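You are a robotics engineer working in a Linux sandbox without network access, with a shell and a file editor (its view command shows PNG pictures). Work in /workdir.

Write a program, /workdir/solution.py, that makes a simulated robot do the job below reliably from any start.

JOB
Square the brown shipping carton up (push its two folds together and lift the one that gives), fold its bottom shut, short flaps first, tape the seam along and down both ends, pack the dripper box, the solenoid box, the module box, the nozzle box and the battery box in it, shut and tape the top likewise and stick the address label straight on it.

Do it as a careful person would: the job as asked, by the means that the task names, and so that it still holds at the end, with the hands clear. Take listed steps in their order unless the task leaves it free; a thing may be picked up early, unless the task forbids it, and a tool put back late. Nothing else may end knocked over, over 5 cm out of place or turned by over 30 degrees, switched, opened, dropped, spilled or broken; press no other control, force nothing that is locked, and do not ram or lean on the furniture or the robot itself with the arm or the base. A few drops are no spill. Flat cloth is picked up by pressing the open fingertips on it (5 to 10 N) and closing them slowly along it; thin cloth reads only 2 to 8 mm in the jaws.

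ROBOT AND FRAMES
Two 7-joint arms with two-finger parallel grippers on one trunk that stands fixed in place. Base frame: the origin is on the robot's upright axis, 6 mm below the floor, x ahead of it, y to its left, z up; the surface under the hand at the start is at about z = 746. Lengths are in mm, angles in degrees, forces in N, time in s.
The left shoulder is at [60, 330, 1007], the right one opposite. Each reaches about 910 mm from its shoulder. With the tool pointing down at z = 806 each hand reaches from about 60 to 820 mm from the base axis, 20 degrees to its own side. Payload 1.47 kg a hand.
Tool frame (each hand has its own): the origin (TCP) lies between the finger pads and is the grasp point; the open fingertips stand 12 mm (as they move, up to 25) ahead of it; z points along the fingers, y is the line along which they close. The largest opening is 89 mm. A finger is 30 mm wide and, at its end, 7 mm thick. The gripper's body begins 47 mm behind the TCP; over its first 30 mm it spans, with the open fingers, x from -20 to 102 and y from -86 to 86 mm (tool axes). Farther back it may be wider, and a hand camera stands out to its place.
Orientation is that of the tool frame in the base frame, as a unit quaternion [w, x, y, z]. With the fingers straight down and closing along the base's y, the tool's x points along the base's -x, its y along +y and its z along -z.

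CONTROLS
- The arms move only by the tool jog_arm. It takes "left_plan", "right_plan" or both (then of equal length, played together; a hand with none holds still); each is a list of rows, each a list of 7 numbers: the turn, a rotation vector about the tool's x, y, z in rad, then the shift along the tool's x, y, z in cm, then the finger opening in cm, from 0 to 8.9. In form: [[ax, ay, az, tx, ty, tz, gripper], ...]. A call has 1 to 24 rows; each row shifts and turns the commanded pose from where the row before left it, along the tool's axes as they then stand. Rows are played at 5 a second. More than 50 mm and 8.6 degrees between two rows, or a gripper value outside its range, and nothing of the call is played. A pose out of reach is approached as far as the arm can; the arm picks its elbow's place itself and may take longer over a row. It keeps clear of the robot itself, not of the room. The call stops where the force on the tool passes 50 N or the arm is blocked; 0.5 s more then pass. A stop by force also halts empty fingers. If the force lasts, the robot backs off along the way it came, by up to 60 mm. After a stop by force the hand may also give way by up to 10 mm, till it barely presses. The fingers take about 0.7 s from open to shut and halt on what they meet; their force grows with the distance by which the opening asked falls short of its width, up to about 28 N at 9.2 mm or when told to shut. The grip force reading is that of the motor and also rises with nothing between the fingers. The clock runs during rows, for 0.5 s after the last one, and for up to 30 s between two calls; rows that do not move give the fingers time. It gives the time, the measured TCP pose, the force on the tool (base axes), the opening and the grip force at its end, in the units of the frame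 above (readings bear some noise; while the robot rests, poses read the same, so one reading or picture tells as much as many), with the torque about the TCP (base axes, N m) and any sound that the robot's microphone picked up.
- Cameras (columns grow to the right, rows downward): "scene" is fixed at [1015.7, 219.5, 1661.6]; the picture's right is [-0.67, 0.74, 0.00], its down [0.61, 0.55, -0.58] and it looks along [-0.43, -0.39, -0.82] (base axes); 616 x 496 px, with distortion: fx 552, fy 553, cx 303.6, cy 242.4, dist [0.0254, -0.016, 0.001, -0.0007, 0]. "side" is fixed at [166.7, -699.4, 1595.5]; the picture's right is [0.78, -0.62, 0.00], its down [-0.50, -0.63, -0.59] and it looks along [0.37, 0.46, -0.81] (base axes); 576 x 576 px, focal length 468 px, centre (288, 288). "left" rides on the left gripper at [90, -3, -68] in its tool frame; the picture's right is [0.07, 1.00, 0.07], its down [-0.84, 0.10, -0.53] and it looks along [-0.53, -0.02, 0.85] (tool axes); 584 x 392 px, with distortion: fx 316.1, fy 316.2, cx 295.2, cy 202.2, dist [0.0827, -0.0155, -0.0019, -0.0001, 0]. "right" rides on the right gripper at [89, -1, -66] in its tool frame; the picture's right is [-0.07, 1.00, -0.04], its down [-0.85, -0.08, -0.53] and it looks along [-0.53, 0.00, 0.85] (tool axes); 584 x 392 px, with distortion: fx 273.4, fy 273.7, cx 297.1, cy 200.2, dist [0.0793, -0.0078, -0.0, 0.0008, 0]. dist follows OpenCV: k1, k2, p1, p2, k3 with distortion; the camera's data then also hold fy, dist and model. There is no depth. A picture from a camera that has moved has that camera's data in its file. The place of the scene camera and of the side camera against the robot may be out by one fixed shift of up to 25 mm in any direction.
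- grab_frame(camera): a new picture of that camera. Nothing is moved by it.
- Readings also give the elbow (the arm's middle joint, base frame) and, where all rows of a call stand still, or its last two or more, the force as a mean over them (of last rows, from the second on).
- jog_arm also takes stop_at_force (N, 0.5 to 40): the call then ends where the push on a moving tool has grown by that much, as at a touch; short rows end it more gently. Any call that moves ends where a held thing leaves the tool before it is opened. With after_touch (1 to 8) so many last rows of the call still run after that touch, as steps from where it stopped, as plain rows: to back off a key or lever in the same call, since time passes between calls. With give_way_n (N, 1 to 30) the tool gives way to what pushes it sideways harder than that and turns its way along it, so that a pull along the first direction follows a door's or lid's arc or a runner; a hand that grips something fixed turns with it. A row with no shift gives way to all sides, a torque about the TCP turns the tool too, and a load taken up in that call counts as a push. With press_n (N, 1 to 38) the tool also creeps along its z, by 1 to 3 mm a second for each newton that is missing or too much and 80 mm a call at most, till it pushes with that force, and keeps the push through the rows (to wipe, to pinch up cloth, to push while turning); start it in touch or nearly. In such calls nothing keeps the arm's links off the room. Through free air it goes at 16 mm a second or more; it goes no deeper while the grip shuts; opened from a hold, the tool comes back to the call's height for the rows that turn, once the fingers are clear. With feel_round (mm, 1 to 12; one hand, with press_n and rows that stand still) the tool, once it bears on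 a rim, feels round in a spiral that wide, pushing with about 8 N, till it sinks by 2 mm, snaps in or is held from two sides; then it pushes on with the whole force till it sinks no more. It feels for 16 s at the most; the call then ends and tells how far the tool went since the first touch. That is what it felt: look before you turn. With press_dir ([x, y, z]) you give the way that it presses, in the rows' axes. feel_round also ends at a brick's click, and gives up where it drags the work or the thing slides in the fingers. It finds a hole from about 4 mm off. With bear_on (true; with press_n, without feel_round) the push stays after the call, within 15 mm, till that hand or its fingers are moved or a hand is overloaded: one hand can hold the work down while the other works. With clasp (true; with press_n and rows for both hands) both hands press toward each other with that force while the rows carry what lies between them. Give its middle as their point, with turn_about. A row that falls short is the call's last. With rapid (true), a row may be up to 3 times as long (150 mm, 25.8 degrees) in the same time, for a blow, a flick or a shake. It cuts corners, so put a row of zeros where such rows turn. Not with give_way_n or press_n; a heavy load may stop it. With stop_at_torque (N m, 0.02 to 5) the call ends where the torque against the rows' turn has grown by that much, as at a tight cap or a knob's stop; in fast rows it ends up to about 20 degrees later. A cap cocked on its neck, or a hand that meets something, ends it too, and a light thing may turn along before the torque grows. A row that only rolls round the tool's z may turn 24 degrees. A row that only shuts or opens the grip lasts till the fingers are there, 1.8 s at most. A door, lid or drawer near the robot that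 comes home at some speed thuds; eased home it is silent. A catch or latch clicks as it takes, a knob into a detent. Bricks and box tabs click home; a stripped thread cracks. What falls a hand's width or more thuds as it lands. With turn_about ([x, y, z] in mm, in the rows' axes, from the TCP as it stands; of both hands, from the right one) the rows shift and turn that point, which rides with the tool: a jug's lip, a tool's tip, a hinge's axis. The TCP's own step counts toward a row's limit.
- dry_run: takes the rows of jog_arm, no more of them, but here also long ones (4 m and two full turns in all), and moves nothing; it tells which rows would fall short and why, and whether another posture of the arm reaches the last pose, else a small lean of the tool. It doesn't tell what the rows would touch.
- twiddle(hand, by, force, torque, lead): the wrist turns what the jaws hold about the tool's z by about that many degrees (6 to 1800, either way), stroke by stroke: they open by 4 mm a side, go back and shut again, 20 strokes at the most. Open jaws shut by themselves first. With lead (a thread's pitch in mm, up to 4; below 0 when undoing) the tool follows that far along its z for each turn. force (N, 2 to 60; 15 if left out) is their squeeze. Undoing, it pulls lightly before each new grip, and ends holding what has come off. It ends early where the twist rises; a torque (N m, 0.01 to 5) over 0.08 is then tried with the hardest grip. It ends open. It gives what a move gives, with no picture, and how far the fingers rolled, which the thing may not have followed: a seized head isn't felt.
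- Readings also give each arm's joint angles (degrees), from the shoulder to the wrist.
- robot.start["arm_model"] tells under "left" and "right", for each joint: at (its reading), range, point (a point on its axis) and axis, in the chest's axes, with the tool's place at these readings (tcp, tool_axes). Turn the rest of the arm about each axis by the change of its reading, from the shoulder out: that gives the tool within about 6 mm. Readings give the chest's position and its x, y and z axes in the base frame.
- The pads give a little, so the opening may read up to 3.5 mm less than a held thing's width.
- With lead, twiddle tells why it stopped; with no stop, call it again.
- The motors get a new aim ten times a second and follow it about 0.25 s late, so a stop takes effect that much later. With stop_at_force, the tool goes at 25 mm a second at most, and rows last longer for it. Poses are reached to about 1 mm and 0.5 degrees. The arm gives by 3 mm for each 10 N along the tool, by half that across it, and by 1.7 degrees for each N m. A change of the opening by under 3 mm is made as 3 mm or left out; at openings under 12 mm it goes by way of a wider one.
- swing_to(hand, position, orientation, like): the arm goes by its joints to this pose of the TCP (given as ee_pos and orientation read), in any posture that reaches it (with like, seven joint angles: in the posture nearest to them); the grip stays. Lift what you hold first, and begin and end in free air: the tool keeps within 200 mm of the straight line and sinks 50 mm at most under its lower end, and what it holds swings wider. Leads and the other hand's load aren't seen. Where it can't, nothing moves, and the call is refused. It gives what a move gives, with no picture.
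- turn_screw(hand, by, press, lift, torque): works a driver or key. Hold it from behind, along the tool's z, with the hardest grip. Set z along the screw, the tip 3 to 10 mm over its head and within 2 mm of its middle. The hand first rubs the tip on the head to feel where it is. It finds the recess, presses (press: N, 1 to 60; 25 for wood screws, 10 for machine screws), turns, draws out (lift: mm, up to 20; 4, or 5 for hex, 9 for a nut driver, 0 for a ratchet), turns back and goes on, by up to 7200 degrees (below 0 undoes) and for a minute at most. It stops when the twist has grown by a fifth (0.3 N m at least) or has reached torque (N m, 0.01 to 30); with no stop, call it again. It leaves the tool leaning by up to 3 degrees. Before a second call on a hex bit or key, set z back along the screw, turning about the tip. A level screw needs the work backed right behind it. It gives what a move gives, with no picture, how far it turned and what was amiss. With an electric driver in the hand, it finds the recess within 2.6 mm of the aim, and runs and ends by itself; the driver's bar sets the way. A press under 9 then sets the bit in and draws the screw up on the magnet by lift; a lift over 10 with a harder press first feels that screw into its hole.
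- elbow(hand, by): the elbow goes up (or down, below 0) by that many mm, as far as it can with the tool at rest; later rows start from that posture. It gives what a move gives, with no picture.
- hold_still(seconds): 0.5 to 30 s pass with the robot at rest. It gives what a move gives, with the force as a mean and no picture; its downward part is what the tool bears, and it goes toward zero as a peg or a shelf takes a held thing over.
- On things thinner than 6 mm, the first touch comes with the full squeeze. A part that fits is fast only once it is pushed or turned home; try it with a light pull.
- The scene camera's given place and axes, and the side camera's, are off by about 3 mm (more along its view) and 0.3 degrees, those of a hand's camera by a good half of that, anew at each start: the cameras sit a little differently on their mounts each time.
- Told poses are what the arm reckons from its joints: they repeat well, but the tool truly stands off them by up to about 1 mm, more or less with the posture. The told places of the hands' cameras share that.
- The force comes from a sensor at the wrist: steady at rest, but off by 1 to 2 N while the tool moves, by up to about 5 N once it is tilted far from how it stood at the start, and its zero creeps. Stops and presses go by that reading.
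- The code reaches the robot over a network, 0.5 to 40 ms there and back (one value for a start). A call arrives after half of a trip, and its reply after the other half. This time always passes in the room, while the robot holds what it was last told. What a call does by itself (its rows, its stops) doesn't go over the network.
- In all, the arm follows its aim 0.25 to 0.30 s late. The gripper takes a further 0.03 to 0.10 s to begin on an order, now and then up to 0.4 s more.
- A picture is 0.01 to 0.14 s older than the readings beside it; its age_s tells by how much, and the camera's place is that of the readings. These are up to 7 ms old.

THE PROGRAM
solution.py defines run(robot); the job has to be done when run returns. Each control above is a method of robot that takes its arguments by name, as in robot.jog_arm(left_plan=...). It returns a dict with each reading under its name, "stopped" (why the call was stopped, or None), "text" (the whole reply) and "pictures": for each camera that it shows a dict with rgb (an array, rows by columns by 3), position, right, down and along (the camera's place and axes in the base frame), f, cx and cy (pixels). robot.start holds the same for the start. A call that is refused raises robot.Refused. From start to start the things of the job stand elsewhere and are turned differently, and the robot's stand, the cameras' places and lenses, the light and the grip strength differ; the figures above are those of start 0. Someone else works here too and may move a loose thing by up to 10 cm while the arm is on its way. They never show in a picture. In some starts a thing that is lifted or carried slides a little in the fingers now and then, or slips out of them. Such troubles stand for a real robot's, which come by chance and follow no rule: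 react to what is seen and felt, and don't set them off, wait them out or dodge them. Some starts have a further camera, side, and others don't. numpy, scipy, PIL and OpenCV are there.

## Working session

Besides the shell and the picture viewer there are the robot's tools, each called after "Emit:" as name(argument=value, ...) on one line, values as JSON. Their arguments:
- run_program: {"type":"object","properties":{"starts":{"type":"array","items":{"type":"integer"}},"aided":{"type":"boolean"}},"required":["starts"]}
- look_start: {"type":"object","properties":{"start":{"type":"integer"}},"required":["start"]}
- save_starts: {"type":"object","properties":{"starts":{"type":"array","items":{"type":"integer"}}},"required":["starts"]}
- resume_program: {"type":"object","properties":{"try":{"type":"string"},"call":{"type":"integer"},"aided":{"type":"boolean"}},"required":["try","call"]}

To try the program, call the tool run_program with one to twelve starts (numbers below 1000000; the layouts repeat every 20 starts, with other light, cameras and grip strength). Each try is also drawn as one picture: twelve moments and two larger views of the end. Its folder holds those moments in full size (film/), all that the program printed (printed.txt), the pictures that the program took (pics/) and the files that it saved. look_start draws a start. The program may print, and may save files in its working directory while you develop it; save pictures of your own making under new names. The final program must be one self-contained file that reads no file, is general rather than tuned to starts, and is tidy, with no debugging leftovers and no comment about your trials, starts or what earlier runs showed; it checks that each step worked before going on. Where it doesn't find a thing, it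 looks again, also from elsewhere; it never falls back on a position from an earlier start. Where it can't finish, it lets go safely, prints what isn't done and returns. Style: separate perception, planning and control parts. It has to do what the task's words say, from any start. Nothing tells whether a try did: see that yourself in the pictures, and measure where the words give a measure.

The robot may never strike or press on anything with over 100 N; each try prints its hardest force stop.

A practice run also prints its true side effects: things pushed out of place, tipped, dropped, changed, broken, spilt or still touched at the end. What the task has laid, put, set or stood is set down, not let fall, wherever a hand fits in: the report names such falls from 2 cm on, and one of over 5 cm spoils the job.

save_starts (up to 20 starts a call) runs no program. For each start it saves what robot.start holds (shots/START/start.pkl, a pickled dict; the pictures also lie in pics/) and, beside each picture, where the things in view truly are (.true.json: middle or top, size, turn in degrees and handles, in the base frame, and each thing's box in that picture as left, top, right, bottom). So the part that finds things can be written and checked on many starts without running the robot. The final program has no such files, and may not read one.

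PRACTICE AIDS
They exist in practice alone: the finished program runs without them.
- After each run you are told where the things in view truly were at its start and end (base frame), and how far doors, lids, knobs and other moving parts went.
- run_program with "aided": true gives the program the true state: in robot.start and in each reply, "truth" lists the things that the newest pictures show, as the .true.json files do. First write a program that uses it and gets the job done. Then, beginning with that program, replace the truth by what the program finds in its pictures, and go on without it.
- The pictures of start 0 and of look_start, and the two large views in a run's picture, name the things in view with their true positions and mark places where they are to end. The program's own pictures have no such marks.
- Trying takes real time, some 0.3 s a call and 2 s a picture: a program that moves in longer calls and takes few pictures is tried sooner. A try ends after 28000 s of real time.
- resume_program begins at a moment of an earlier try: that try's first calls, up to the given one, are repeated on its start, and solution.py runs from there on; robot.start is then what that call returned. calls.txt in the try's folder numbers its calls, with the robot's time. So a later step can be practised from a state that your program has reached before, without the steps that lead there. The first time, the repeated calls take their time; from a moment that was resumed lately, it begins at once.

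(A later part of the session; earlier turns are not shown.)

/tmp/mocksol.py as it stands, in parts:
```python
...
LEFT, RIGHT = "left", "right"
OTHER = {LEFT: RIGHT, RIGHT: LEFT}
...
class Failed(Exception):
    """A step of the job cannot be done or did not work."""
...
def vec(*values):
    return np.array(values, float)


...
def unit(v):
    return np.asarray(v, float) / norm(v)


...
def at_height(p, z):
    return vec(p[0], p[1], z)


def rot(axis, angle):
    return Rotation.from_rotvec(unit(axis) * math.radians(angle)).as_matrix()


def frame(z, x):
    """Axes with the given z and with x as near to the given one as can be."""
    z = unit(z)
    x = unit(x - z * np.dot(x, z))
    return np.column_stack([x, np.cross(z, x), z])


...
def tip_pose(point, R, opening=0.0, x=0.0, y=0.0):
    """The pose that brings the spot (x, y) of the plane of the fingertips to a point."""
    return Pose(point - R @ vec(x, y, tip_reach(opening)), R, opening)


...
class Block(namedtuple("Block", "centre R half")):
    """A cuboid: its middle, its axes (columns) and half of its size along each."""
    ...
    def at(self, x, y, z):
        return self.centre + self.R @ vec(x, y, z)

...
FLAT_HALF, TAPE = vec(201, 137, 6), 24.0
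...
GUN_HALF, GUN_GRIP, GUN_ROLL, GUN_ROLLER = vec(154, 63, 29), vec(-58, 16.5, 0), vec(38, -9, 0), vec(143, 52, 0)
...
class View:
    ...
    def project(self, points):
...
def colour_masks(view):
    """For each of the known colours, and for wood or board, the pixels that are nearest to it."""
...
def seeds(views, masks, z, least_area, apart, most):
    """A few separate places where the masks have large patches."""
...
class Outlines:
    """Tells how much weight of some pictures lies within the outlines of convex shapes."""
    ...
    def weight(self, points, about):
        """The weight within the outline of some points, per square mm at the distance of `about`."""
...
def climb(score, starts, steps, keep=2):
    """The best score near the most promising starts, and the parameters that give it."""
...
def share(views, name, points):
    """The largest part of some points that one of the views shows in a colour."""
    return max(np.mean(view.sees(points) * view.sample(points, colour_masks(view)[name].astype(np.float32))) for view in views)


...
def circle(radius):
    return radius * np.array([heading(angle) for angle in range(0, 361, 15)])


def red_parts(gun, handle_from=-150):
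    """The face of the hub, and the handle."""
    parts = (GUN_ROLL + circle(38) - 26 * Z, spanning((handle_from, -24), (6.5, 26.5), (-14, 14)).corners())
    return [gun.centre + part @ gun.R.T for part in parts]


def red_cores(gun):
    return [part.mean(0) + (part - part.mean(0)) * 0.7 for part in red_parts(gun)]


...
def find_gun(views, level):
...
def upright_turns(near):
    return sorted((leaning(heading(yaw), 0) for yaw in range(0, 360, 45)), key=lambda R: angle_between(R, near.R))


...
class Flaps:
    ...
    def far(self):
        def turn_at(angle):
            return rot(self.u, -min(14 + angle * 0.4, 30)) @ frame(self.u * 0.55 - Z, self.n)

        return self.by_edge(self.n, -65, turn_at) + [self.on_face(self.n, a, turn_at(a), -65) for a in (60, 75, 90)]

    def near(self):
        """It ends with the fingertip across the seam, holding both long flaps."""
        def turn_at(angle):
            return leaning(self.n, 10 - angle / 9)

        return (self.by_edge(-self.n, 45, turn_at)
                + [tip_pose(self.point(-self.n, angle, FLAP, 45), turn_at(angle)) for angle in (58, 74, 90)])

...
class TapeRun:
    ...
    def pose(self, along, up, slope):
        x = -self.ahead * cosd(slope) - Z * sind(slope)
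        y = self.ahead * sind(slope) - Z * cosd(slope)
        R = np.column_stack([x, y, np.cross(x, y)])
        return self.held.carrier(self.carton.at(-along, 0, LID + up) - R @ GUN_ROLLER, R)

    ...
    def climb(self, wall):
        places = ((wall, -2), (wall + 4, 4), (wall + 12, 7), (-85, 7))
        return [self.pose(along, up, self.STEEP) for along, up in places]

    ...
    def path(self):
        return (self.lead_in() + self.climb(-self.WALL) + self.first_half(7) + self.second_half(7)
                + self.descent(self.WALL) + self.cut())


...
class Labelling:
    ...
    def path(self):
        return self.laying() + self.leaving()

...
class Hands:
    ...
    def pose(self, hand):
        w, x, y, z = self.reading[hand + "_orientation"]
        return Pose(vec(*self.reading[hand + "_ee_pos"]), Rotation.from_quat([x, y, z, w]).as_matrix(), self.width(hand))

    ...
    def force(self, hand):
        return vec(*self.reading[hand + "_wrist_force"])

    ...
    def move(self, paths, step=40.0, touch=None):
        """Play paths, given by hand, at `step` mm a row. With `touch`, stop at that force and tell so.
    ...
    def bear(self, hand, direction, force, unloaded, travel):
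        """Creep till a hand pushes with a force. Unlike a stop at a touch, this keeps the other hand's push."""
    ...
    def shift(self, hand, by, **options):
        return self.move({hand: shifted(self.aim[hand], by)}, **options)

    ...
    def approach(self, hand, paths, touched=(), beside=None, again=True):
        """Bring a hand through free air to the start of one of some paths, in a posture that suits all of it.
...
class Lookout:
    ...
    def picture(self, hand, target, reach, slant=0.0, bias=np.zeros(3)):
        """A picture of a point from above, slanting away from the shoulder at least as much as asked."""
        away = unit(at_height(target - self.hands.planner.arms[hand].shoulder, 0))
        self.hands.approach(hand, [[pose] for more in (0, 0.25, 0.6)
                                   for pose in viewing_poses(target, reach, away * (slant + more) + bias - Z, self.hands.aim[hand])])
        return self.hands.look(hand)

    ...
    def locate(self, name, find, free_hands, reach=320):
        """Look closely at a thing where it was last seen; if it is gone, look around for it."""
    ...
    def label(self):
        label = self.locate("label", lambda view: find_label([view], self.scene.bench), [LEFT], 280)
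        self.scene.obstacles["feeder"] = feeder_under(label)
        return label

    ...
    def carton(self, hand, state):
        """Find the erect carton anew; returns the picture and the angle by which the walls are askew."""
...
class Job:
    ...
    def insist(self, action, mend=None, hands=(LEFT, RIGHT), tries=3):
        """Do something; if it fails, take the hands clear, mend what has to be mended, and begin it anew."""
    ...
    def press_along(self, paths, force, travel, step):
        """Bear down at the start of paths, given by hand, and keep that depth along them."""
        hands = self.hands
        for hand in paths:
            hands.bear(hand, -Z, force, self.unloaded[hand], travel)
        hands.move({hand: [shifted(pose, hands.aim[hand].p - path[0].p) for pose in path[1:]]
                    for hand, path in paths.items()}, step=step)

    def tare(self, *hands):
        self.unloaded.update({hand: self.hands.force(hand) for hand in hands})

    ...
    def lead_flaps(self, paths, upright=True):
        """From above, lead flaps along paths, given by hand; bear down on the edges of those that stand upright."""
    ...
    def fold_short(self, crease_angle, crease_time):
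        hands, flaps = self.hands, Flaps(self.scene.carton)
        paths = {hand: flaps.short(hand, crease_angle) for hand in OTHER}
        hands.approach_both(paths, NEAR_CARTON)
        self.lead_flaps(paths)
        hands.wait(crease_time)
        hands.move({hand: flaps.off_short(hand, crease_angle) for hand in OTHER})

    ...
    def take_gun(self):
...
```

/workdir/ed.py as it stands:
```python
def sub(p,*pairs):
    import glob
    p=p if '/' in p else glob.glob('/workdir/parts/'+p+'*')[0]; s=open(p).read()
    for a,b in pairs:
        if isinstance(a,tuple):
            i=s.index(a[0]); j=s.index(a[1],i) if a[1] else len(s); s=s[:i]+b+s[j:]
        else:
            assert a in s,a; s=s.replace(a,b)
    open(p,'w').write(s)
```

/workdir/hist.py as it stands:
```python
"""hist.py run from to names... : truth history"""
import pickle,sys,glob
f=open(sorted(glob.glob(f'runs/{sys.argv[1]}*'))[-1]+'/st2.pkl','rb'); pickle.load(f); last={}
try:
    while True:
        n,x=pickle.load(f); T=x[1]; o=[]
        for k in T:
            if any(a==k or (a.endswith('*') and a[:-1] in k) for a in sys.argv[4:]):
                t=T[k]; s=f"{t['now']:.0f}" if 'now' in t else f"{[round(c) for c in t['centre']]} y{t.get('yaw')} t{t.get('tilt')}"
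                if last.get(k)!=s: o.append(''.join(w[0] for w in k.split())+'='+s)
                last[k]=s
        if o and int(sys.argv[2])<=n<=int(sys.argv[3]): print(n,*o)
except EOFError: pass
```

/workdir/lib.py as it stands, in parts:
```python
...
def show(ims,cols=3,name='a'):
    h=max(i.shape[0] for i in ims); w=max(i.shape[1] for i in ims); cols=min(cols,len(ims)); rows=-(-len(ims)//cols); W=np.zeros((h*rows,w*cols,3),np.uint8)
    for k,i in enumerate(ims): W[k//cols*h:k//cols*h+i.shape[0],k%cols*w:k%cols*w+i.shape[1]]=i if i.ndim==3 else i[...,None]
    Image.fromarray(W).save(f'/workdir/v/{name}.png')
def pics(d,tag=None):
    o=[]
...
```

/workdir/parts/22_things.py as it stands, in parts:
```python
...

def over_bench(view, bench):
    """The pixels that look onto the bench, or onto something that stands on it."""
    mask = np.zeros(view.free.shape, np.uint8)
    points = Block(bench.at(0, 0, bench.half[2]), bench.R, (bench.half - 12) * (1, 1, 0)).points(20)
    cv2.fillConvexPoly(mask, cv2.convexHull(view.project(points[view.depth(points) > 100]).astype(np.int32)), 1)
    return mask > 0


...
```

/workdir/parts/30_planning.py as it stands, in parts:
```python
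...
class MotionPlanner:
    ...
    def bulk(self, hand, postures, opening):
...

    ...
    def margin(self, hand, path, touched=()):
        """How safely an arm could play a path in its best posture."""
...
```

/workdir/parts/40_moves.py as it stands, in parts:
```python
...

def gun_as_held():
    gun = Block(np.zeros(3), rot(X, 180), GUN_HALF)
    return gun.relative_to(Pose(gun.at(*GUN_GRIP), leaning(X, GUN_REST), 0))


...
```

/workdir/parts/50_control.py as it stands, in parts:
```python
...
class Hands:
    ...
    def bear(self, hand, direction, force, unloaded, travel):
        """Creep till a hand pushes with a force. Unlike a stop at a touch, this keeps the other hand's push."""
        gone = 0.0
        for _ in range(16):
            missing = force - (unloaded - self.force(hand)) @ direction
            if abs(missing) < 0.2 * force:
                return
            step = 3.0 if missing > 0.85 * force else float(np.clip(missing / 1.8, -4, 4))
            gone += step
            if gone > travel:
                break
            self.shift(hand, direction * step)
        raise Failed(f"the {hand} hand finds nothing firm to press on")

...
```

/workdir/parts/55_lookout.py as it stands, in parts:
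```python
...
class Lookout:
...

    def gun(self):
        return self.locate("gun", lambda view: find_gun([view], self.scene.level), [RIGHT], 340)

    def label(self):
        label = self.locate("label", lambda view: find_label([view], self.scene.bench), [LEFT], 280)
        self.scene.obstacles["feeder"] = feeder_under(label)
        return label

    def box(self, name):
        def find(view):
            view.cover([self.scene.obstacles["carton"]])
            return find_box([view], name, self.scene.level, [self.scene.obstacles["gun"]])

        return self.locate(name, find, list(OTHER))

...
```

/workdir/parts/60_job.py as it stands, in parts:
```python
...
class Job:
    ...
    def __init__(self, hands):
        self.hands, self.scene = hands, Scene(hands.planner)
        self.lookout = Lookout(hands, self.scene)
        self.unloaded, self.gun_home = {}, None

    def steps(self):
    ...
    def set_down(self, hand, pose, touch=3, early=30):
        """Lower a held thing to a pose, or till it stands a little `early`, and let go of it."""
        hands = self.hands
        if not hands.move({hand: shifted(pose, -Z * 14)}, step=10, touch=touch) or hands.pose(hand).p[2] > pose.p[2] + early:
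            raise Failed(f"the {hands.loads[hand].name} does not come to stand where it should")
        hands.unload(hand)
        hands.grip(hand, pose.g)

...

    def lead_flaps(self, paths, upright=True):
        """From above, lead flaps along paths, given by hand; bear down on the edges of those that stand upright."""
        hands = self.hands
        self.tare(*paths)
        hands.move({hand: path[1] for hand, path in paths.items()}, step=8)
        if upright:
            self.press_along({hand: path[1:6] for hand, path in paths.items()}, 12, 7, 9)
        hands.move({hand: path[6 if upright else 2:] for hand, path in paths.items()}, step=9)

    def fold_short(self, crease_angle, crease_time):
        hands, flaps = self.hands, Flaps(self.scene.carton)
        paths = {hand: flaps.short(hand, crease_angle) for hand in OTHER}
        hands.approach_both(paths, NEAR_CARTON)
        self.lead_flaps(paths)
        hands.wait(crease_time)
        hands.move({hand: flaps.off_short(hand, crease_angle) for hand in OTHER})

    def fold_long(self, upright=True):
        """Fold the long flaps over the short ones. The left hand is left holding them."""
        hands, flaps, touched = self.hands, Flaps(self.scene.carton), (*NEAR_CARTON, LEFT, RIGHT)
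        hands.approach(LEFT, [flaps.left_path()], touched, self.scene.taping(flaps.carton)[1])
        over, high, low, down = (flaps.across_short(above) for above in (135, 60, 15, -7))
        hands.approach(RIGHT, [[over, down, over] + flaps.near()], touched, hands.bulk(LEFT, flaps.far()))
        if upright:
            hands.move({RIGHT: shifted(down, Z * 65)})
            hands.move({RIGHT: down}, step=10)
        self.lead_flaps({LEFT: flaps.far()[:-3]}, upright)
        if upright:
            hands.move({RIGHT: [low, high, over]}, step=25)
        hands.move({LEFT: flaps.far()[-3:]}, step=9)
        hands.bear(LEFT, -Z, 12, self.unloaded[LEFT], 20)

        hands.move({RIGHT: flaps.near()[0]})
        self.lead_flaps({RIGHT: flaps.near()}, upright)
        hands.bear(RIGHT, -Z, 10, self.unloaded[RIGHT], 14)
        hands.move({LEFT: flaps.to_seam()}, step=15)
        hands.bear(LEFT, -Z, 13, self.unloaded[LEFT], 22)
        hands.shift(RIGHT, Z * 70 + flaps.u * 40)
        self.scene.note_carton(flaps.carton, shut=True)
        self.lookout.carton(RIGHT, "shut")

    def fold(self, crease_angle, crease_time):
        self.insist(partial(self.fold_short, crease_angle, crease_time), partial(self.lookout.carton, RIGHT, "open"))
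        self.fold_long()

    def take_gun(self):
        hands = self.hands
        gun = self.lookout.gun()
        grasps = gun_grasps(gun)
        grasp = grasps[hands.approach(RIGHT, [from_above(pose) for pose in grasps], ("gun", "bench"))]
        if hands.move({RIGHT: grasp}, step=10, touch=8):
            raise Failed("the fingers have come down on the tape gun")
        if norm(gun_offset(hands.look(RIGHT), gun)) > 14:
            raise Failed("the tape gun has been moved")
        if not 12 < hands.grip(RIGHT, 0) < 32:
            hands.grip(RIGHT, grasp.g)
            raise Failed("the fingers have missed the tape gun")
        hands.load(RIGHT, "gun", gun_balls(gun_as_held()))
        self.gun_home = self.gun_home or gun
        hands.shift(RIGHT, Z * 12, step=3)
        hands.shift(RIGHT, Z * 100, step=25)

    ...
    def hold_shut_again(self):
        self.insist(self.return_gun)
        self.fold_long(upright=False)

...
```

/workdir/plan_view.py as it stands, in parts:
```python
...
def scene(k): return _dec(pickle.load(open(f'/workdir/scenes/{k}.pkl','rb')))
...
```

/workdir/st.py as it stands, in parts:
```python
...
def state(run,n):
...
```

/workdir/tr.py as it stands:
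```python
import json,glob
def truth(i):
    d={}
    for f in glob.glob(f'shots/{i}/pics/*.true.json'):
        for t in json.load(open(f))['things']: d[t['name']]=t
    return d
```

```bash
cd /workdir && python3 - <<'E'
from ed import sub
sub('50',(('        gone = 0.0\n        for _ in range(16):','        raise Failed(f"the {hand} hand finds nothing firm'),
'''        start = self.pose(hand).p
        for _ in range(16):
            missing = force - (unloaded - self.force(hand)) @ direction
            if abs(missing) < 0.2 * force:
                return
            if (self.pose(hand).p - start) @ direction > travel - 2:
                break
            self.shift(hand, direction * (3.0 if missing > 0.85 * force else np.clip(missing / 1.8, -4, 4)))
'''))
sub('60',
('self.unloaded, self.gun_home = {}, None','self.unloaded, self.gun_home = {}, None\n        self.upright = set()        # the hands whose flap has not been bent yet'),
(('    def lead_flaps(','    def fold_short('),
'''    def lead_flaps(self, paths):
        """From above, lead flaps along paths, given by hand; bear down on the edges of those that stand upright."""
        hands, first = self.hands, 2
        self.tare(*paths)
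        hands.move({hand: path[1] for hand, path in paths.items()}, step=8)
        if self.upright & paths.keys():
            self.press_along({hand: path[1:6] for hand, path in paths.items()}, 12, 7, 9)
            self.upright, first = self.upright - paths.keys(), 6
        hands.move({hand: path[first:] for hand, path in paths.items()}, step=9)

'''),
('def fold_long(self, upright=True):','def fold_long(self):'),
('''hands.bulk(LEFT, flaps.far()))
        if upright:''','''hands.bulk(LEFT, flaps.far()))
        upright = LEFT in self.upright
        if upright:'''),
('[:-3]}, upright)','[:-3]})'),('flaps.near()}, upright)','flaps.near()})'),
('self.fold_long(upright=False)','self.insist(self.fold_long)'),
(('    def fold(self','    def take_gun('),
'''    def find_rim(self):
        if self.upright:
            with contextlib.suppress(Failed):
                self.lookout.carton(RIGHT, "open")

    def fold(self, crease_angle, crease_time):
        for action in (partial(self.fold_short, crease_angle, crease_time), self.fold_long):
            self.upright = set(OTHER)
            self.insist(action, self.find_rim)

    def flat_gun(self):
        """Find the gun. If it has come to stand on edge, it is eased over onto its side plate."""
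        for _ in range(3):
            gun = self.lookout.gun()
            if abs(gun.R[2, 2]) > 0.9:
                return gun
            paths = gun_nudges(gun, self.lookout.hub_side(gun), self.hands.aim[RIGHT])
            self.hands.move({RIGHT: paths[self.hands.approach(RIGHT, paths, ("gun",))]}, step=8)
        raise Failed("the tape gun does not come to lie flat")

'''),
('''        hands = self.hands
        gun = self.lookout.gun()
        grasps''','''        hands, gun = self.hands, self.flat_gun()
        grasps'''),
('''        gun = self.lookout.gun()
        if self.gun_home and''','''        gun = self.flat_gun()
        if self.gun_home and'''))
sub('40',('def gun_as_held():','''def gun_nudges(gun, hub_side, near):
    """Paths on which a fingertip leads the top of the roll over, away from the hub, when the gun stands on edge."""
    top = gun.at(*GUN_ROLL) + Z * 26
    return [[tip_pose(top + hub_side * aside + Z * up, R) for aside, up in ((60, 70), (60, 0), (-35, 0), (-35, 70))]
            for R in upright_turns(near)]


def gun_as_held():'''))
sub('22',('def over_bench(','''def find_standing_gun(view, level):
    """The gun on one of its edges; which of the two is left open."""
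    def gun_of(x):
        R = rot(Z, x[2]) @ rot(Y, -12) @ rot(X, -90)
        return Block(at_height(x, level + 58) - R @ GUN_ROLL, R, GUN_HALF)

    def roll(gun):
        return gun.centre + np.vstack([GUN_ROLL + circle(55) + side * TAPE * Z for side in (-1, 1)]) @ gun.R.T

    masks = colour_masks(view)
    red, warm = (Outlines([view], [2.0 * mask - 1]) for mask in (masks["solenoid"], masks["solenoid"] | masks["tape"]))
    found = []
    for seed in seeds([view], [masks["tape"]], level + 80, 1500, 50, 4):
        score, best = climb(lambda x: red.weight(red_parts(gun_of(x))[1], seed) + warm.weight(roll(gun_of(x)), seed),
                            [vec(*seed[:2], yaw) for yaw in range(0, 360, 6)], vec(5, 5, 3))
        if share([view], "solenoid", red_cores(gun_of(best))[1]) >= 0.5 and score > 4000:
            found.append((score, gun_of(best)))
    return max(found, key=score_of, default=(0, None))[1]


def over_bench('''))
sub('55',(('    def gun(self):','    def label(self):'),'''    def gun(self):
        level = self.scene.level
        return self.locate("gun", lambda view: find_gun([view], level) or find_standing_gun(view, level), [RIGHT], 340)

    def hub_side(self, gun):
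        """The way that the red hub of a standing gun faces."""
        def redness(side):
            face = gun.centre + (GUN_ROLL + circle(24) + side * 26 * Z) @ gun.R.T
            return share([self.picture(RIGHT, face.mean(0), 280, bias=gun.R[:, 2] * side * -0.45)], "solenoid", face)

        side = -np.sign(gun.R[:, 2] @ (gun.centre - self.hands.planner.arms[RIGHT].shoulder))
        return gun.R[:, 2] * (side if redness(side) > 0.5 else -side)

'''))
E
python3 -c "
from lib import *
import time
P=pics('062_start63')
P=[v for v in P if int(v.file.split('/p')[-1][:4])>=123]
for v in P[:12]:
    t=time.time(); g=find_standing_gun(v,739)
    if g:
        r=[share([v],'solenoid',g.centre + (GUN_ROLL + circle(24) + side * 26 * Z) @ g.R.T) for side in (-1,1)]
        d=unit(v.position-g.at(*GUN_ROLL))@g.R[:,2]
    print(v.file[-16:], find_gun([v],739) is not None, g and (g.centre, round(g.yaw), np.round(r,2), round(d,2)), round(time.time()-t,1))
# false positives in other pictures
n=0
for d in ('062_start44','061_start59','057_start54'):
  for v in pics(d)[::2]:
    if find_gun([v],741) is None:
        g=find_standing_gun(v,741); n+=1
        if g: print(d,v.file[-16:],v.tag[-40:],g.centre,round(g.yaw))
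print(n)
"
```

```text
/p0123_right.pkl True (array([ 634. , -433. ,  780.3]), 80, array([0.3, 1. ], dtype=float32), np.float64(0.03)) 0.2
/p0127_right.pkl False None 0.1
/p0133_right.pkl False (array([ 710.1, -465.1,  780.3]), 66, array([0. , 0.4], dtype=float32), np.float64(0.27)) 0.2
/p0135_right.pkl False (array([ 709.5, -466.8,  780.3]), 66, array([0. , 0.6], dtype=float32), np.float64(0.12)) 0.2
/p0137_right.pkl False (array([ 712.1, -464.8,  780.3]), 67, array([0. , 0.4], dtype=float32), np.float64(0.36)) 0.2
/p0139_right.pkl False (array([ 712. , -464.7,  780.3]), 65, array([0. , 0.5], dtype=float32), np.float64(0.4)) 0.1
/p0142_right.pkl False None 0.1
/p0144_right.pkl False (array([ 713.1, -465.7,  780.3]), 65, array([0. , 0.5], dtype=float32), np.float64(0.45)) 0.2
/p0147_right.pkl False (array([ 712.8, -465.7,  780.3]), 67, array([0. , 0.4], dtype=float32), np.float64(0.57)) 0.2
/p0150_right.pkl False None 0.2
/p0154_right.pkl False (array([ 710. , -463.9,  780.3]), 65, array([0. , 0.4], dtype=float32), np.float64(0.27)) 0.2
/p0156_right.pkl False (array([ 709.7, -466.3,  780.3]), 66, array([0. , 0.7], dtype=float32), np.float64(0.12)) 0.2
061_start59 9/p0011_left.pkl ['run', 'main', 'survey', 'overviews', 'picture', 'look', 'call'] [ 670.6 -350.7  782.3] 128
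46
```

```bash
cd /workdir && python3 -c "
from lib import *
P=pics('062_start63')
P=[v for v in P if int(v.file.split('/p')[-1][:4]) in (133,139,144,147)]
o=[]
for v in P:
    g=find_standing_gun(v,739)
    c=v.project(g.at(*GUN_ROLL)).astype(int); im=cv2.resize(v.rgb,None,fx=3,fy=3,interpolation=cv2.INTER_CUBIC)
    for p in v.project(g.centre + (GUN_ROLL + circle(24) + 26 * Z) @ g.R.T): cv2.circle(im,tuple((p*3+1).astype(int).tolist()),1,(0,255,255),-1)
    m=cv2.resize(colour_masks(v)['solenoid'].astype(np.uint8)*255,None,fx=3,fy=3)
    s=np.s_[max(c[1]*3-200,0):c[1]*3+200,max(c[0]*3-180,0):c[0]*3+180]
    o+=[im[s],m[s]]
show(o,4)
"
```

```text
(no output)
```

View /workdir/v/a.png

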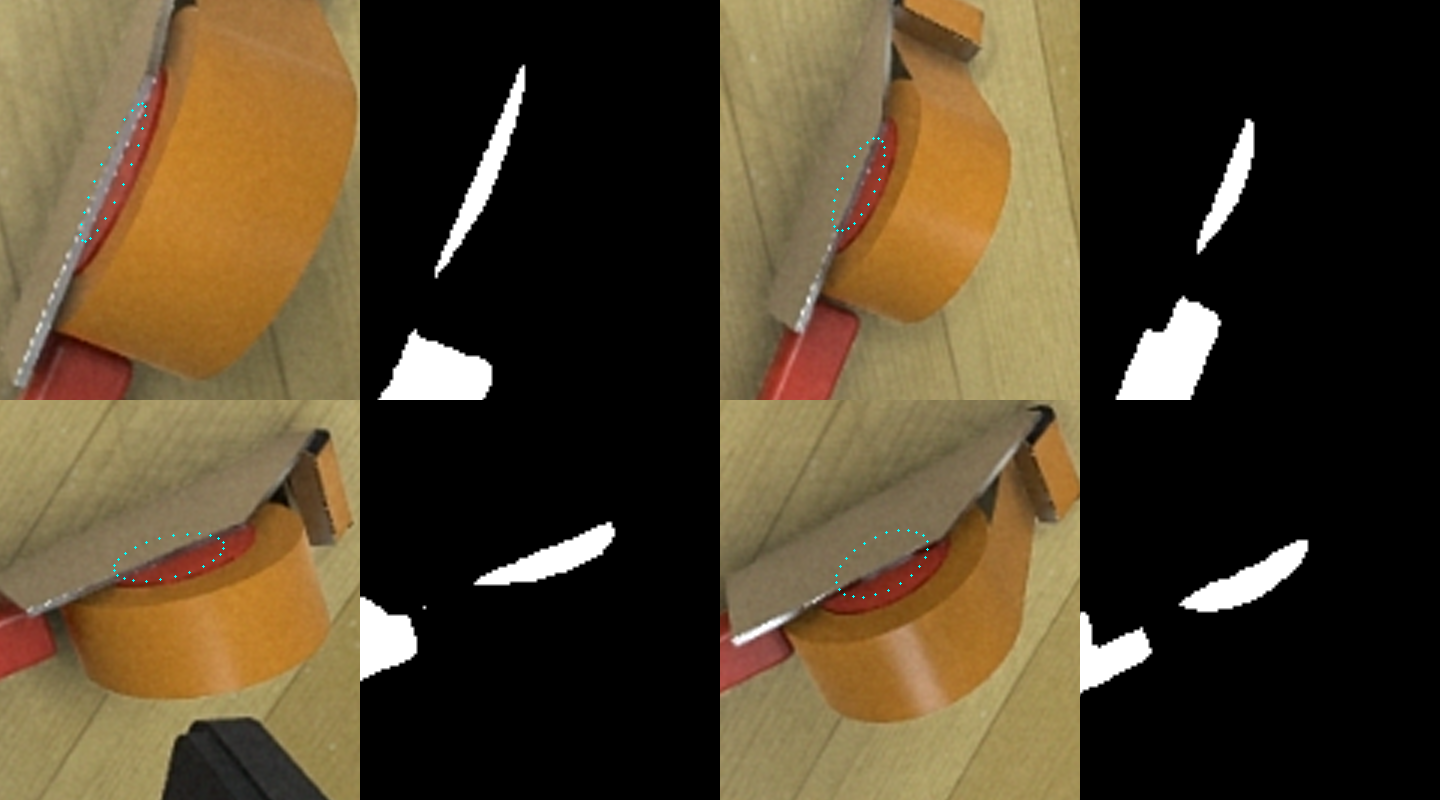

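```bash
cd /workdir && python3 - <<'E'
from ed import sub
sub('55',(('    def hub_side(self','    def label(self):'),'''    def hub_side(self, gun):
        """The way that a standing gun's red hub faces. On the other side the plate hides half of it."""
        side = np.sign(gun.R[:, 2] @ (self.hands.planner.arms[RIGHT].shoulder - gun.centre))
        facing, ring = side * gun.R[:, 2], gun.centre + (GUN_ROLL + circle(24) + side * 26 * Z) @ gun.R.T
        view = self.picture(RIGHT, ring.mean(0), 280, bias=-0.6 * facing)
        return facing if share([view], "solenoid", ring) > 0.75 else -facing

'''))
E
grep -n "jobstate" parts_dev/dev.py; UNTIL="tape the bottom" ./b "" 062_start63 119; python3 st.py 062_start63 119 2>&1 | tail -3; W=90 ./tr 062_63 112 121
```

```text
27:        s.T = {}; s.n = 0; s.S = {}; s.seen = []; s.t0 = time.time(); s.robot = robot; s.reading = robot.start; s.job = None; s.jobstate = None
46:            s.n = n; s.aim, s.T, s.S, s.start0, ob, lo, s.reading, s.jobstate = _dec(rec)
left [-31.   47.2  73.  110.1  14.8  42.8 -92.4] elbow [ 301.4  435.3 1156.1] wrist [ 406.5  284.9 1169.9] self 140 other 90 {'carton': (5, 25)}
right [ 34.  -48.4  -1.7 145.7 -21.   51.6  42.6] elbow [-121.7 -388.1 1241.9] wrist [  48.3 -345.1 1297.5] self 140 other 90 {}
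#112 t210 fold_long.bear | r [ 493.9 -210.8 946.8] F[-0.5 -0.4 5.4] w0.0 
#113 t211 fold_long.bear | r [ 494.3 -210.7 946.7] F[-1.6 -0.9 9.6] w0.0 
#114 t217 fold_long.move | l [475. -77.5 949.1] F[0.4 0. 1.7] w55.9 
#115 t217 fold_long.bear | l [475.1 -77.2 947.6] F[-0.1 0.7 4.5] w55.9 
#116 t218 fold_long.bear | l [475.2 -77.3 947.3] F[-1. 2.1 10.7] w56.4 
#117 t219 fold_long.bear | l [475.3 -77.4 947.2] F[-1.5 2.8 12.9] w56.9 
#118 t220 fold_long.shift | r [ 500.1 -249.5 1010.6] F[-0.3 0. -0.1] w0.0 
#119 t222 picture._approach | r [ 391.5 -180.7 1110.8] F[0.6 0.3 0.3] w88.8 
#120 pic right
#121 t225 picture._approach | r [ 577. -431.4 1010.9] F[0.3 0.4 0.1] w88.8 
```

```bash
cd /workdir && W=90 ./tr 062_49 329 333; ./b "" 062_start63 131 062_start49 331
```

```text
#329 t618 picture._approach | r [ 491.3 -321.2 1119.8] F[-0.7 0. -0.6] w88.8 
#330 t619 picture._approach | r [ 489.2 -319.2 1120.1] F[-0.7 -0.4 -0.5] w88.8 
#331 pic right
#332 t621 swing fold_short._approach_both | l [ 512.9 278.5 1154. ] F[-0.2 -0.5 0. ] w88.8
#333 t622 swing fold_short._approach_both | l [ 616.6 204.9 1172.7] F[ 0. -0.2 0.1] w88.8 
```

Emit:
resume_program(try="062_start63", call=131, aided=true)

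```text
start 63: the program ran to its end; ended at 290 s after 42 calls; force stops 0; side effects: none; picture: runs/063_start63/film.png
truly, at the start (base frame, mm): brown shipping carton middle [497.0, -46.0, 741.0], turned -62.0 degrees; dripper box middle [673.0, 161.0, 761.0], turned 104.0 degrees; brown shipping carton inside top [462.0, -64.0, 833.0], turned -62.0 degrees; solenoid box middle [487.0, 274.0, 763.0], turned -43.0 degrees; module box middle [341.0, 185.0, 758.0], turned 37.0 degrees; nozzle box middle [314.0, 289.0, 755.0], turned -80.0 degrees; battery box middle [490.0, 144.0, 751.0], turned -137.0 degrees; address label middle [620.0, 275.0, 814.0], turned -79.0 degrees; brown shipping carton left bottom flap middle [410.0, -69.0, 748.0], turned to 0.0 degrees (shut 90.0, open 0.0); brown shipping carton front bottom flap middle [416.0, -88.0, 741.0], turned to 0.0 degrees (shut 90.0, open 0.0); brown shipping carton left wall middle [488.0, -28.0, 748.0], turned to 2.0 degrees (shut 90.0, open 0.0); label feeder middle [645.0, 280.0, 777.0], turned -79.0 degrees; brown shipping carton back bottom flap middle [499.0, -248.0, 751.0], turned to 0.0 degrees (shut 90.0, open 0.0); brown shipping carton left top flap middle [565.0, 12.0, 748.0], turned to 0.0 degrees (shut 90.0, open 0.0); brown shipping carton front top flap middle [578.0, -4.0, 741.0], turned to 0.0 degrees (shut 90.0, open 0.0); brown shipping carton back wall middle [580.0, -206.0, 751.0], turned to 178.0 degrees (shut 90.0, open 0.0)
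truly, at the end (base frame, mm): brown shipping carton middle [395.0, -182.0, 876.0], turned -80.0 degrees; dripper box middle [673.0, 161.0, 761.0], turned 104.0 degrees; brown shipping carton inside top [486.0, -166.0, 915.0], turned -80.0 degrees; solenoid box middle [487.0, 274.0, 763.0], turned -43.0 degrees; module box middle [341.0, 185.0, 758.0], turned 37.0 degrees; nozzle box middle [314.0, 289.0, 755.0], turned -80.0 degrees; battery box middle [490.0, 144.0, 751.0], turned -137.0 degrees; address label middle [620.0, 275.0, 814.0], turned -79.0 degrees; brown shipping carton left bottom flap middle [474.0, -100.0, 919.0], turned to 87.8 degrees (shut 90.0, open 0.0); brown shipping carton back bottom flap middle [540.0, -156.0, 949.0], turned to 52.8 degrees (shut 90.0, open 0.0); brown shipping carton front bottom flap middle [431.0, -176.0, 949.0], turned to 52.8 degrees (shut 90.0, open 0.0); brown shipping carton left wall middle [466.0, -56.0, 876.0], turned to 90.2 degrees (shut 90.0, open 0.0); brown shipping carton right bottom flap middle [497.0, -231.0, 919.0], turned to 87.8 degrees (shut 90.0, open 0.0); brown shipping carton back wall middle [576.0, -150.0, 876.0], turned to 89.8 degrees (shut 90.0, open 0.0); brown shipping carton left top flap middle [466.0, -56.0, 788.0], turned to -0.0 degrees (shut 90.0, open 0.0); brown shipping carton right wall middle [505.0, -276.0, 876.0], turned to 90.2 degrees (shut 90.0, open 0.0)
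truly, parts that move: brown shipping carton left bottom flap turns from 90 (shut) to 0 (open) degrees: 0 at the start, 0 to 114.9 on the way, 87.8 at the end; brown shipping carton front bottom flap turns from 90 (shut) to 0 (open) degrees: 0 at the start, 0 to 90.3 on the way, 52.8 at the end; brown shipping carton left wall turns from 90 (shut) to 0 (open) degrees: 2 at the start, 2 to 135 on the way, 90.2 at the end; brown shipping carton back bottom flap turns from 90 (shut) to 0 (open) degrees: 0 at the start, -0.6 to 90.3 on the way, 52.8 at the end; brown shipping carton left top flap turns from 90 (shut) to 0 (open) degrees: 0 at the start, 0 to 0 on the way, -0 at the end; brown shipping carton front top flap turns from 90 (shut) to 0 (open) degrees: 0 at the start, 0 to 1.4 on the way, 1.4 at the end; brown shipping carton back wall turns from 90 (shut) to 0 (open) degrees: 178 at the start, 45 to 178 on the way, 89.8 at the end; brown shipping carton right bottom flap turns from 90 (shut) to 0 (open) degrees: -0 at the start, -0.1 to 116.3 on the way, 87.8 at the end
#137 NOWAY right flat_gun take_gun 8 now [ 84. -32. -94. 123. -25.  32. -92.] 129.0
trying again: the right arm finds no clear way
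#142 NOWAY right flat_gun take_gun 8 now [ 83. -31. -93. 123. -23.  31. -93.] 129.0
trying again: the right arm finds no clear way
#148 NOWAY right flat_gun take_gun 8 now [ 84. -30. -94. 123. -22.  31. -94.] 129.0
trying again: the right arm finds no clear way
#153 NOWAY right flat_gun take_gun 8 now [ 91. -28. -97. 122. -22.  29. -90.] 120.0
trying again: the right arm finds no clear way
#159 NOWAY right flat_gun return_gun 8 now [ 83. -29. -94. 123. -19.  31. -96.] 128.0
trying again: the right arm finds no clear way
#165 NOWAY right flat_gun return_gun 8 now [ 84. -30. -94. 123. -19.  30. -96.] 128.0
trying again: the right arm finds no clear way
#171 NOWAY right flat_gun return_gun 8 now [ 84. -28. -94. 124. -18.  30. -97.] 128.0
EXC tape:2293 > insist:2019 > hold_shut_again:2289 > insist:2020 > return_gun:2257 > flat_gun:2221 > _approach:2520 > approach:1772 NoWay('the right arm finds no clear way') #171
#173 end, real 64s cpu 6s
```

```bash
cd /workdir && python3 - <<'E'
from ed import sub
sub('40',(('def gun_nudges(','def gun_as_held'),'''def gun_nudges(gun, hub_side, shoulder):
    """Paths on which a fingertip leads the top of the roll over, away from the hub, when the gun stands on edge."""
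    top, away = gun.at(*GUN_ROLL) + Z * 26, unit(at_height(gun.centre - shoulder, 0))
    turns = [frame(away * slant - Z, rot(Z, yaw) @ away) for slant in (0, 0.4, 0.7) for yaw in (0, 90, -90)]
    return [[tip_pose(top + hub_side * aside + Z * up, R) for aside, up in ((65, 60), (65, 0), (-35, 0), (-35, 60))] for R in turns]


'''))
sub('60',('self.lookout.hub_side(gun), self.hands.aim[RIGHT])','self.lookout.hub_side(gun), self.hands.planner.arms[RIGHT].shoulder)'))
E
cat st.py; cat recs.py
```

```text
from plan_view import *
from plan_view import _dec
def state(run,n):
    f=open(f'runs/{run}/st2.pkl','rb'); pickle.load(f); rec=None
    try:
        while True:
            x=pickle.load(f)
            if x[0]==n: rec=x[1]
    except EOFError: pass
    aim,T,S,s0,ob,lo,rd,js=_dec(rec); P=MotionPlanner(s0); P.obstacles=ob; P.loads=lo; c=Scene(P); c.__dict__.update(js[1])
    h=object.__new__(Hands); h.reading=rd; h.planner=P; h.aim=aim; h.T=T; h.loads=S.get('loads',{}); return h,c
if __name__=='__main__':
    h,c=state(sys.argv[1],int(sys.argv[2]))
    for hd in OTHER:
        C,r,_=h.bulk(hd); C=C[0]; D,s,_=h.bulk(OTHER[hd]); g=np.linalg.norm(C[:,None]-D[0],axis=-1)-r[:,None]-s
        print(hd,h.joints(hd),'elbow',C[2],'wrist',C[6],'self',round(h.planner.arms[hd].self_clearance(C,r)),'other',round(g.min()),{n:(round((b.distance(C)-r).min()),int((b.distance(C)-r).argmin())) for n,b in c.obstacles.items() if (b.distance(C)-r).min()<100})
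import pickle
from lib import *
def records(run):
    f=open(f'/workdir/runs/{run}/st2.pkl','rb'); pickle.load(f); o={}
    try:
        while True:
            x=pickle.load(f); o[x[0]]=x[1]
    except EOFError: pass
    return o
def rpose(rec,h):
    rd=rec[6]; w,x,y,z=rd[h+'_orientation']; return Pose(vec(*rd[h+'_ee_pos']),Rotation.from_quat([x,y,z,w]).as_matrix(),rd[h+'_width'])
```

```bash
cd /workdir && W=100 ./tr 063_63 132 138; python3 -c "
from st import *
h,c=state('063_start63',137); g=c.obstacles['gun']; P=h.planner
print(g.centre,g.yaw)
v=[v for v in pics('063_start63','hub_side')][0]; print(share([v],'solenoid',g.centre + (GUN_ROLL + circle(24) + 26 * Z) @ g.R.T))
for s in (-1,1):
  print([round(P.margin(RIGHT,p,('gun',))) for p in gun_nudges(g,s*g.R[:,2],P.arms[RIGHT].shoulder)])
"
```

```text
#132 t244 picture._approach | r [ 630.9 -484.9 1009.9] F[ 0.2 -0.2 0.4] w88.8 
#133 pic right
#134 t246 picture._approach | r [ 671.6 -503.8 1021.8] F[ 0.2 -0.2 0.2] w88.8 
#135 pic right
#136 t248 picture._approach | r [ 609.6 -436.1 964.1] F[0.1 0.1 0.2] w88.8 
#137 pic right
#138 t250 clear_hands.withdraw | r [ 609.7 -436.6 1009.4] F[ 0.4 -0.1 0.4] w88.8 
[ 708.6 -466.1  780.6] 65.1968468814639
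0.32125
[0, 0, 0, 39, 39, 39, 44, 44, 44]
[1, 2, 1, 42, 42, 42, 46, 27, 45]
```

```bash
cd /workdir && sed -i 's/for slant in (0, 0.4, 0.7) for yaw/for slant in (0.4, 0.7, 0) for yaw/' parts/40_moves.py && ./b "" 062_start63 131 062_start49 331
```

```text
(no output)
```

Emit:
resume_program(try="062_start63", call=131, aided=true)

```text
start 63: the program ran to its end; ended at 554 s after 192 calls; force stops 0; side effects: none; picture: runs/064_start63/film.png
truly, at the start (base frame, mm): brown shipping carton middle [497.0, -46.0, 741.0], turned -62.0 degrees; dripper box middle [673.0, 161.0, 761.0], turned 104.0 degrees; brown shipping carton inside top [462.0, -64.0, 833.0], turned -62.0 degrees; solenoid box middle [487.0, 274.0, 763.0], turned -43.0 degrees; module box middle [341.0, 185.0, 758.0], turned 37.0 degrees; nozzle box middle [314.0, 289.0, 755.0], turned -80.0 degrees; battery box middle [490.0, 144.0, 751.0], turned -137.0 degrees; address label middle [620.0, 275.0, 814.0], turned -79.0 degrees; brown shipping carton left bottom flap middle [410.0, -69.0, 748.0], turned to 0.0 degrees (shut 90.0, open 0.0); brown shipping carton front bottom flap middle [416.0, -88.0, 741.0], turned to 0.0 degrees (shut 90.0, open 0.0); brown shipping carton left wall middle [488.0, -28.0, 748.0], turned to 2.0 degrees (shut 90.0, open 0.0); label feeder middle [645.0, 280.0, 777.0], turned -79.0 degrees; brown shipping carton back bottom flap middle [499.0, -248.0, 751.0], turned to 0.0 degrees (shut 90.0, open 0.0); brown shipping carton left top flap middle [565.0, 12.0, 748.0], turned to 0.0 degrees (shut 90.0, open 0.0); brown shipping carton front top flap middle [578.0, -4.0, 741.0], turned to 0.0 degrees (shut 90.0, open 0.0); brown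 shipping carton back wall middle [580.0, -206.0, 751.0], turned to 178.0 degrees (shut 90.0, open 0.0)
truly, at the end (base frame, mm): brown shipping carton middle [543.0, -159.0, 787.0], turned -85.0 degrees; dripper box middle [597.0, 82.0, 761.0], turned -9.0 degrees; solenoid box middle [487.0, 274.0, 763.0], turned -43.0 degrees; module box middle [341.0, 185.0, 758.0], turned 37.0 degrees; nozzle box middle [314.0, 289.0, 755.0], turned -80.0 degrees; battery box middle [490.0, 144.0, 751.0], turned -137.0 degrees; address label middle [620.0, 275.0, 814.0], turned -79.0 degrees; brown shipping carton left top flap middle [442.0, -55.0, 874.0], turned to -0.0 degrees (shut 90.0, open 0.0); brown shipping carton front top flap middle [543.0, -159.0, 878.0], turned to 0.5 degrees (shut 90.0, open 0.0); brown shipping carton right top flap middle [462.0, -277.0, 874.0], turned to 0.2 degrees (shut 90.0, open 0.0); brown shipping carton left wall middle [442.0, -55.0, 787.0], turned to 90.2 degrees (shut 90.0, open 0.0); brown shipping carton back top flap middle [362.0, -174.0, 878.0], turned to 1.4 degrees (shut 90.0, open 0.0); brown shipping carton left bottom flap middle [446.0, -100.0, 745.0], turned to 89.9 degrees (shut 90.0, open 0.0); label feeder middle [645.0, 280.0, 777.0], turned -79.0 degrees; brown shipping carton right wall middle [462.0, -278.0, 787.0], turned to 90.2 degrees (shut 90.0, open 0.0); brown shipping carton front bottom flap middle [498.0, -163.0, 741.0], turned to 90.2 degrees (shut 90.0, open 0.0)
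truly, parts that move: brown shipping carton left bottom flap turns from 90 (shut) to 0 (open) degrees: 0 at the start, 0 to 90 on the way, 89.9 at the end; brown shipping carton front bottom flap turns from 90 (shut) to 0 (open) degrees: 0 at the start, 0 to 90.3 on the way, 90.2 at the end; brown shipping carton left wall turns from 90 (shut) to 0 (open) degrees: 2 at the start, 2 to 90.5 on the way, 90.2 at the end; brown shipping carton back bottom flap turns from 90 (shut) to 0 (open) degrees: 0 at the start, 0 to 90.3 on the way, 90.2 at the end; brown shipping carton left top flap turns from 90 (shut) to 0 (open) degrees: 0 at the start, 0 to 0 on the way, -0 at the end; brown shipping carton front top flap turns from 90 (shut) to 0 (open) degrees: 0 at the start, -0.2 to 0.5 on the way, 0.5 at the end; brown shipping carton back wall turns from 90 (shut) to 0 (open) degrees: 178 at the start, 89.5 to 178 on the way, 89.8 at the end; brown shipping carton right bottom flap turns from 90 (shut) to 0 (open) degrees: 89.7 at the start, 89.6 to 90 on the way, 89.9 at the end
trying again: the tape gun does not come to lie flat
  gun [1.8 0.3 7.9]
#221 {'heard': 'snap'}
#239 tape; #272 turn;   close dripper 1881 [87.5 36.7] -31
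trying again: the dripper box has been moved
  close dripper 1887 [83.4 39.9] -23
trying again: the dripper box has been moved
  close dripper 1816 [85.3 42.1] -18
trying again: the dripper box has been moved
  close dripper 1829 [85.  40.1] -21
trying again: the dripper box has been moved
#321 {'stopped': 'stopped (left hand): the held thing left the tool; the commanded pose is now the measured one', 'heard': 'thud', 'stopped (left hand)': 'the held thing left the tool; the commanded pose is now the measured one'}
#321 swing posture off by 22
  #321 slid [-73.4  53.  240.2]
EXC pack:2344 > insist:2020 > bring_in:2337 > reach:1784 > _approach:2520 > approach:1767 > <genexpr>:1767 > swing:1749 > swing:1746 > check:1664 Failed('the dripper has slipped out of the fingers') #321
#323 end, real 418s cpu 12s
```

```bash
cd /workdir; W=110 ./tr 064_63 137 170; python3 hist.py 064_start63 132 175 'red*'
```

```text
#137 pic right
#138 t252 flat_gun._approach | r [ 788.9 -426.7 904.8] F[ 0.2 -0.2 0. ] w0.0 
#139 t253 flat_gun._approach | r [ 788.4 -427. 906.7] F[0.1 0.1 0.2] w0.0 
#140 t256 flat_gun.move | r [ 746.7 -407.7 846.1] F[0.2 0. 0.2] w0.0 
#141 t260 flat_gun.move | r [ 698.2 -385. 906.7] F[ 0.2 -0.1 0. ] w0.0 
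#142 t261 picture._approach | r [ 667.8 -433.2 1023.2] F[ 0.2 -0.2 0. ] w88.8 
#143 t262 picture._approach | r [ 668.8 -433. 1022.1] F[0.2 0. 0.1] w88.8 
#144 pic right
#145 t264 picture._approach | r [ 669.5 -517.7 1069.8] F[ 0.4 -0.1 0.3] w88.8 
#146 t266 picture._approach | r [ 668.6 -520.5 1069.8] F[0.5 0. 0.2] w88.8 
#147 pic right
#148 t268 picture._approach | r [ 599.4 -453.5 1022.8] F[0.4 0.1 0. ] w88.8 
#149 t269 picture._approach | r [ 598.9 -451.3 1022.9] F[ 0.5 -0.1 -0.2] w88.8 
#150 pic right
#151 t273 picture._approach | r [ 507. -449.3 936.9] F[1.2 0. 0.4] w88.8 
#152 t274 picture._approach | r [ 508.8 -449.8 938.2] F[0.8 0. 0.2] w88.8 
#153 pic right
#154 t277 flat_gun._approach | r [ 621.7 -437.4 1029. ] F[ 0.7 0.2 -0.1] w0.0 
#155 t280 flat_gun._approach | r [ 714.6 -427.8 906.9] F[ 0.2 0. -0.1] w0.0 
#156 t284 flat_gun.move | r [ 668. -422.6 846.3] F[ 0.5 0. -0.1] w0.0 
#157 t287 flat_gun.move | r [ 615.3 -417.2 906.4] F[-0.2 0.3 -0.2] w0.0 
#158 t289 picture._approach | r [ 654.3 -402.6 1022.6] F[-0.7 0.1 -0.5] w88.8 
#159 pic right
#160 t291 picture._approach | r [ 491.8 -432.1 977.3] F[ 0.1 0. -0.1] w88.8 
#161 pic right
#162 t292 flat_gun._approach | r [ 630.5 -416.7 906.5] F[0.2 0.1 0. ] w0.0 
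#163 t296 flat_gun.move | r [ 586.1 -430.6 845.7] F[0.4 0.1 0. ] w0.0 
#164 t300 flat_gun.move | r [ 534.2 -445.9 906. ] F[-0.1 -0.1 0.1] w0.0 
#165 t301 clear_hands.withdraw | r [ 534.1 -445.6 1009. ] F[0.1 0. 0. ] w0.0 
#166 t303 picture._approach | r [ 587.4 -416.6 1022.8] F[-0.4 -0.2 -0.4] w88.8 
#167 pic right
#168 t304 picture._approach | r [ 515.2 -432.9 1022.3] F[-0.5 0.7 -0.6] w88.8 
#169 pic right
#170 t306 picture._approach | r [ 400.6 -494. 971.5] F[0. 0. 0.1] w88.8 
140 rtg=[687, -459, 785] y72.0 t90
141 rtg=[653, -451, 785] y84.0 t90
156 rtg=[627, -450, 785] y93.0 t90
157 rtg=[583, -454, 785] y108.0 t90
163 rtg=[556, -464, 785] y117.0 t90
164 rtg=[516, -487, 785] y133.0 t90
173 rtg=[501, -501, 785] y140.0 t89
174 rtg=[454, -552, 768] y147.0 t0
```

```bash
cd /workdir && W=110 ./tr 064_63 273 290;  python3 hist.py 064_start63 272 323 'dripper*'; python3 -c "
from lib import *
P=pics('064_start63')
n=lambda v:int(v.file.split('/p')[-1][:4])
A=[v for v in P if 137<n(v)<175 and 'hub_side' not in v.tag][:5]; B=[v for v in P if 272<n(v)][:4]
print([n(v) for v in A+B]); show([v.rgb for v in A+B],3)"
```

```text
#273 t479 picture._approach | l [633. 195.3 983.5] F[-0.2 -0.5 1.4] w88.8 
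#274 t480 picture._approach | l [634.3 196.8 982.6] F[-0.4 -0.3 0.9] w88.8 
#275 pic left
#276 t485 lift_box.reach | l [672.2 186.7 890.7] F[-0.1 -0.1 -0.3] w75.6 
#277 t486 lift_box.reach | l [670.5 185.7 891.6] F[-0.3 0.1 -0.1] w75.6 
#278 t487 lift_box.move | l [671.5 184.7 832. ] F[-0.1 0. 0.2] w75.6 
#279 t489 lift_box.move | l [670.9 184.7 781.2] F[-0.4 0.1 0.1] w75.6 
#280 pic left
#281 t492 clear_hands.withdraw | l [ 671.4 186. 1009.1] F[-0.4 0. -0.6] w75.6 
#282 t493 clear_hands.withdraw | r [ 410.6 -449.9 1098. ] F[ 0.3 -0.2 -0.2] w58.8 
#283 t495 picture._approach | l [639. 124.4 983.2] F[-1.1 0.7 -0.5] w88.8 
#284 t496 picture._approach | l [638.1 122.8 983.4] F[-1. 0.6 -0.3] w88.8 
#285 pic left
#286 t499 lift_box.reach | l [667.7 186.3 891.3] F[-0.3 -0.3 -0.2] w76.0 
#287 t500 lift_box.move | l [667.6 186.3 830.6] F[ 0. 0.2 -0.2] w76.0 
#288 t502 lift_box.move | l [667.3 186.2 780.6] F[-0.2 0.1 -0.3] w75.6 
#289 pic left
#290 t506 clear_hands.withdraw | l [ 666.5 184.8 1009.8] F[-0.3 -0.3 -0.3] w75.6 
318 db=[673, 160, 770] y104.0 t0
319 db=[673, 161, 870] y104.0 t0
320 db=[614, 78, 954] y27.0 t19
321 db=[597, 82, 761] y-9.0 t0
[144, 147, 150, 159, 167, 275, 280, 285, 289]
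```

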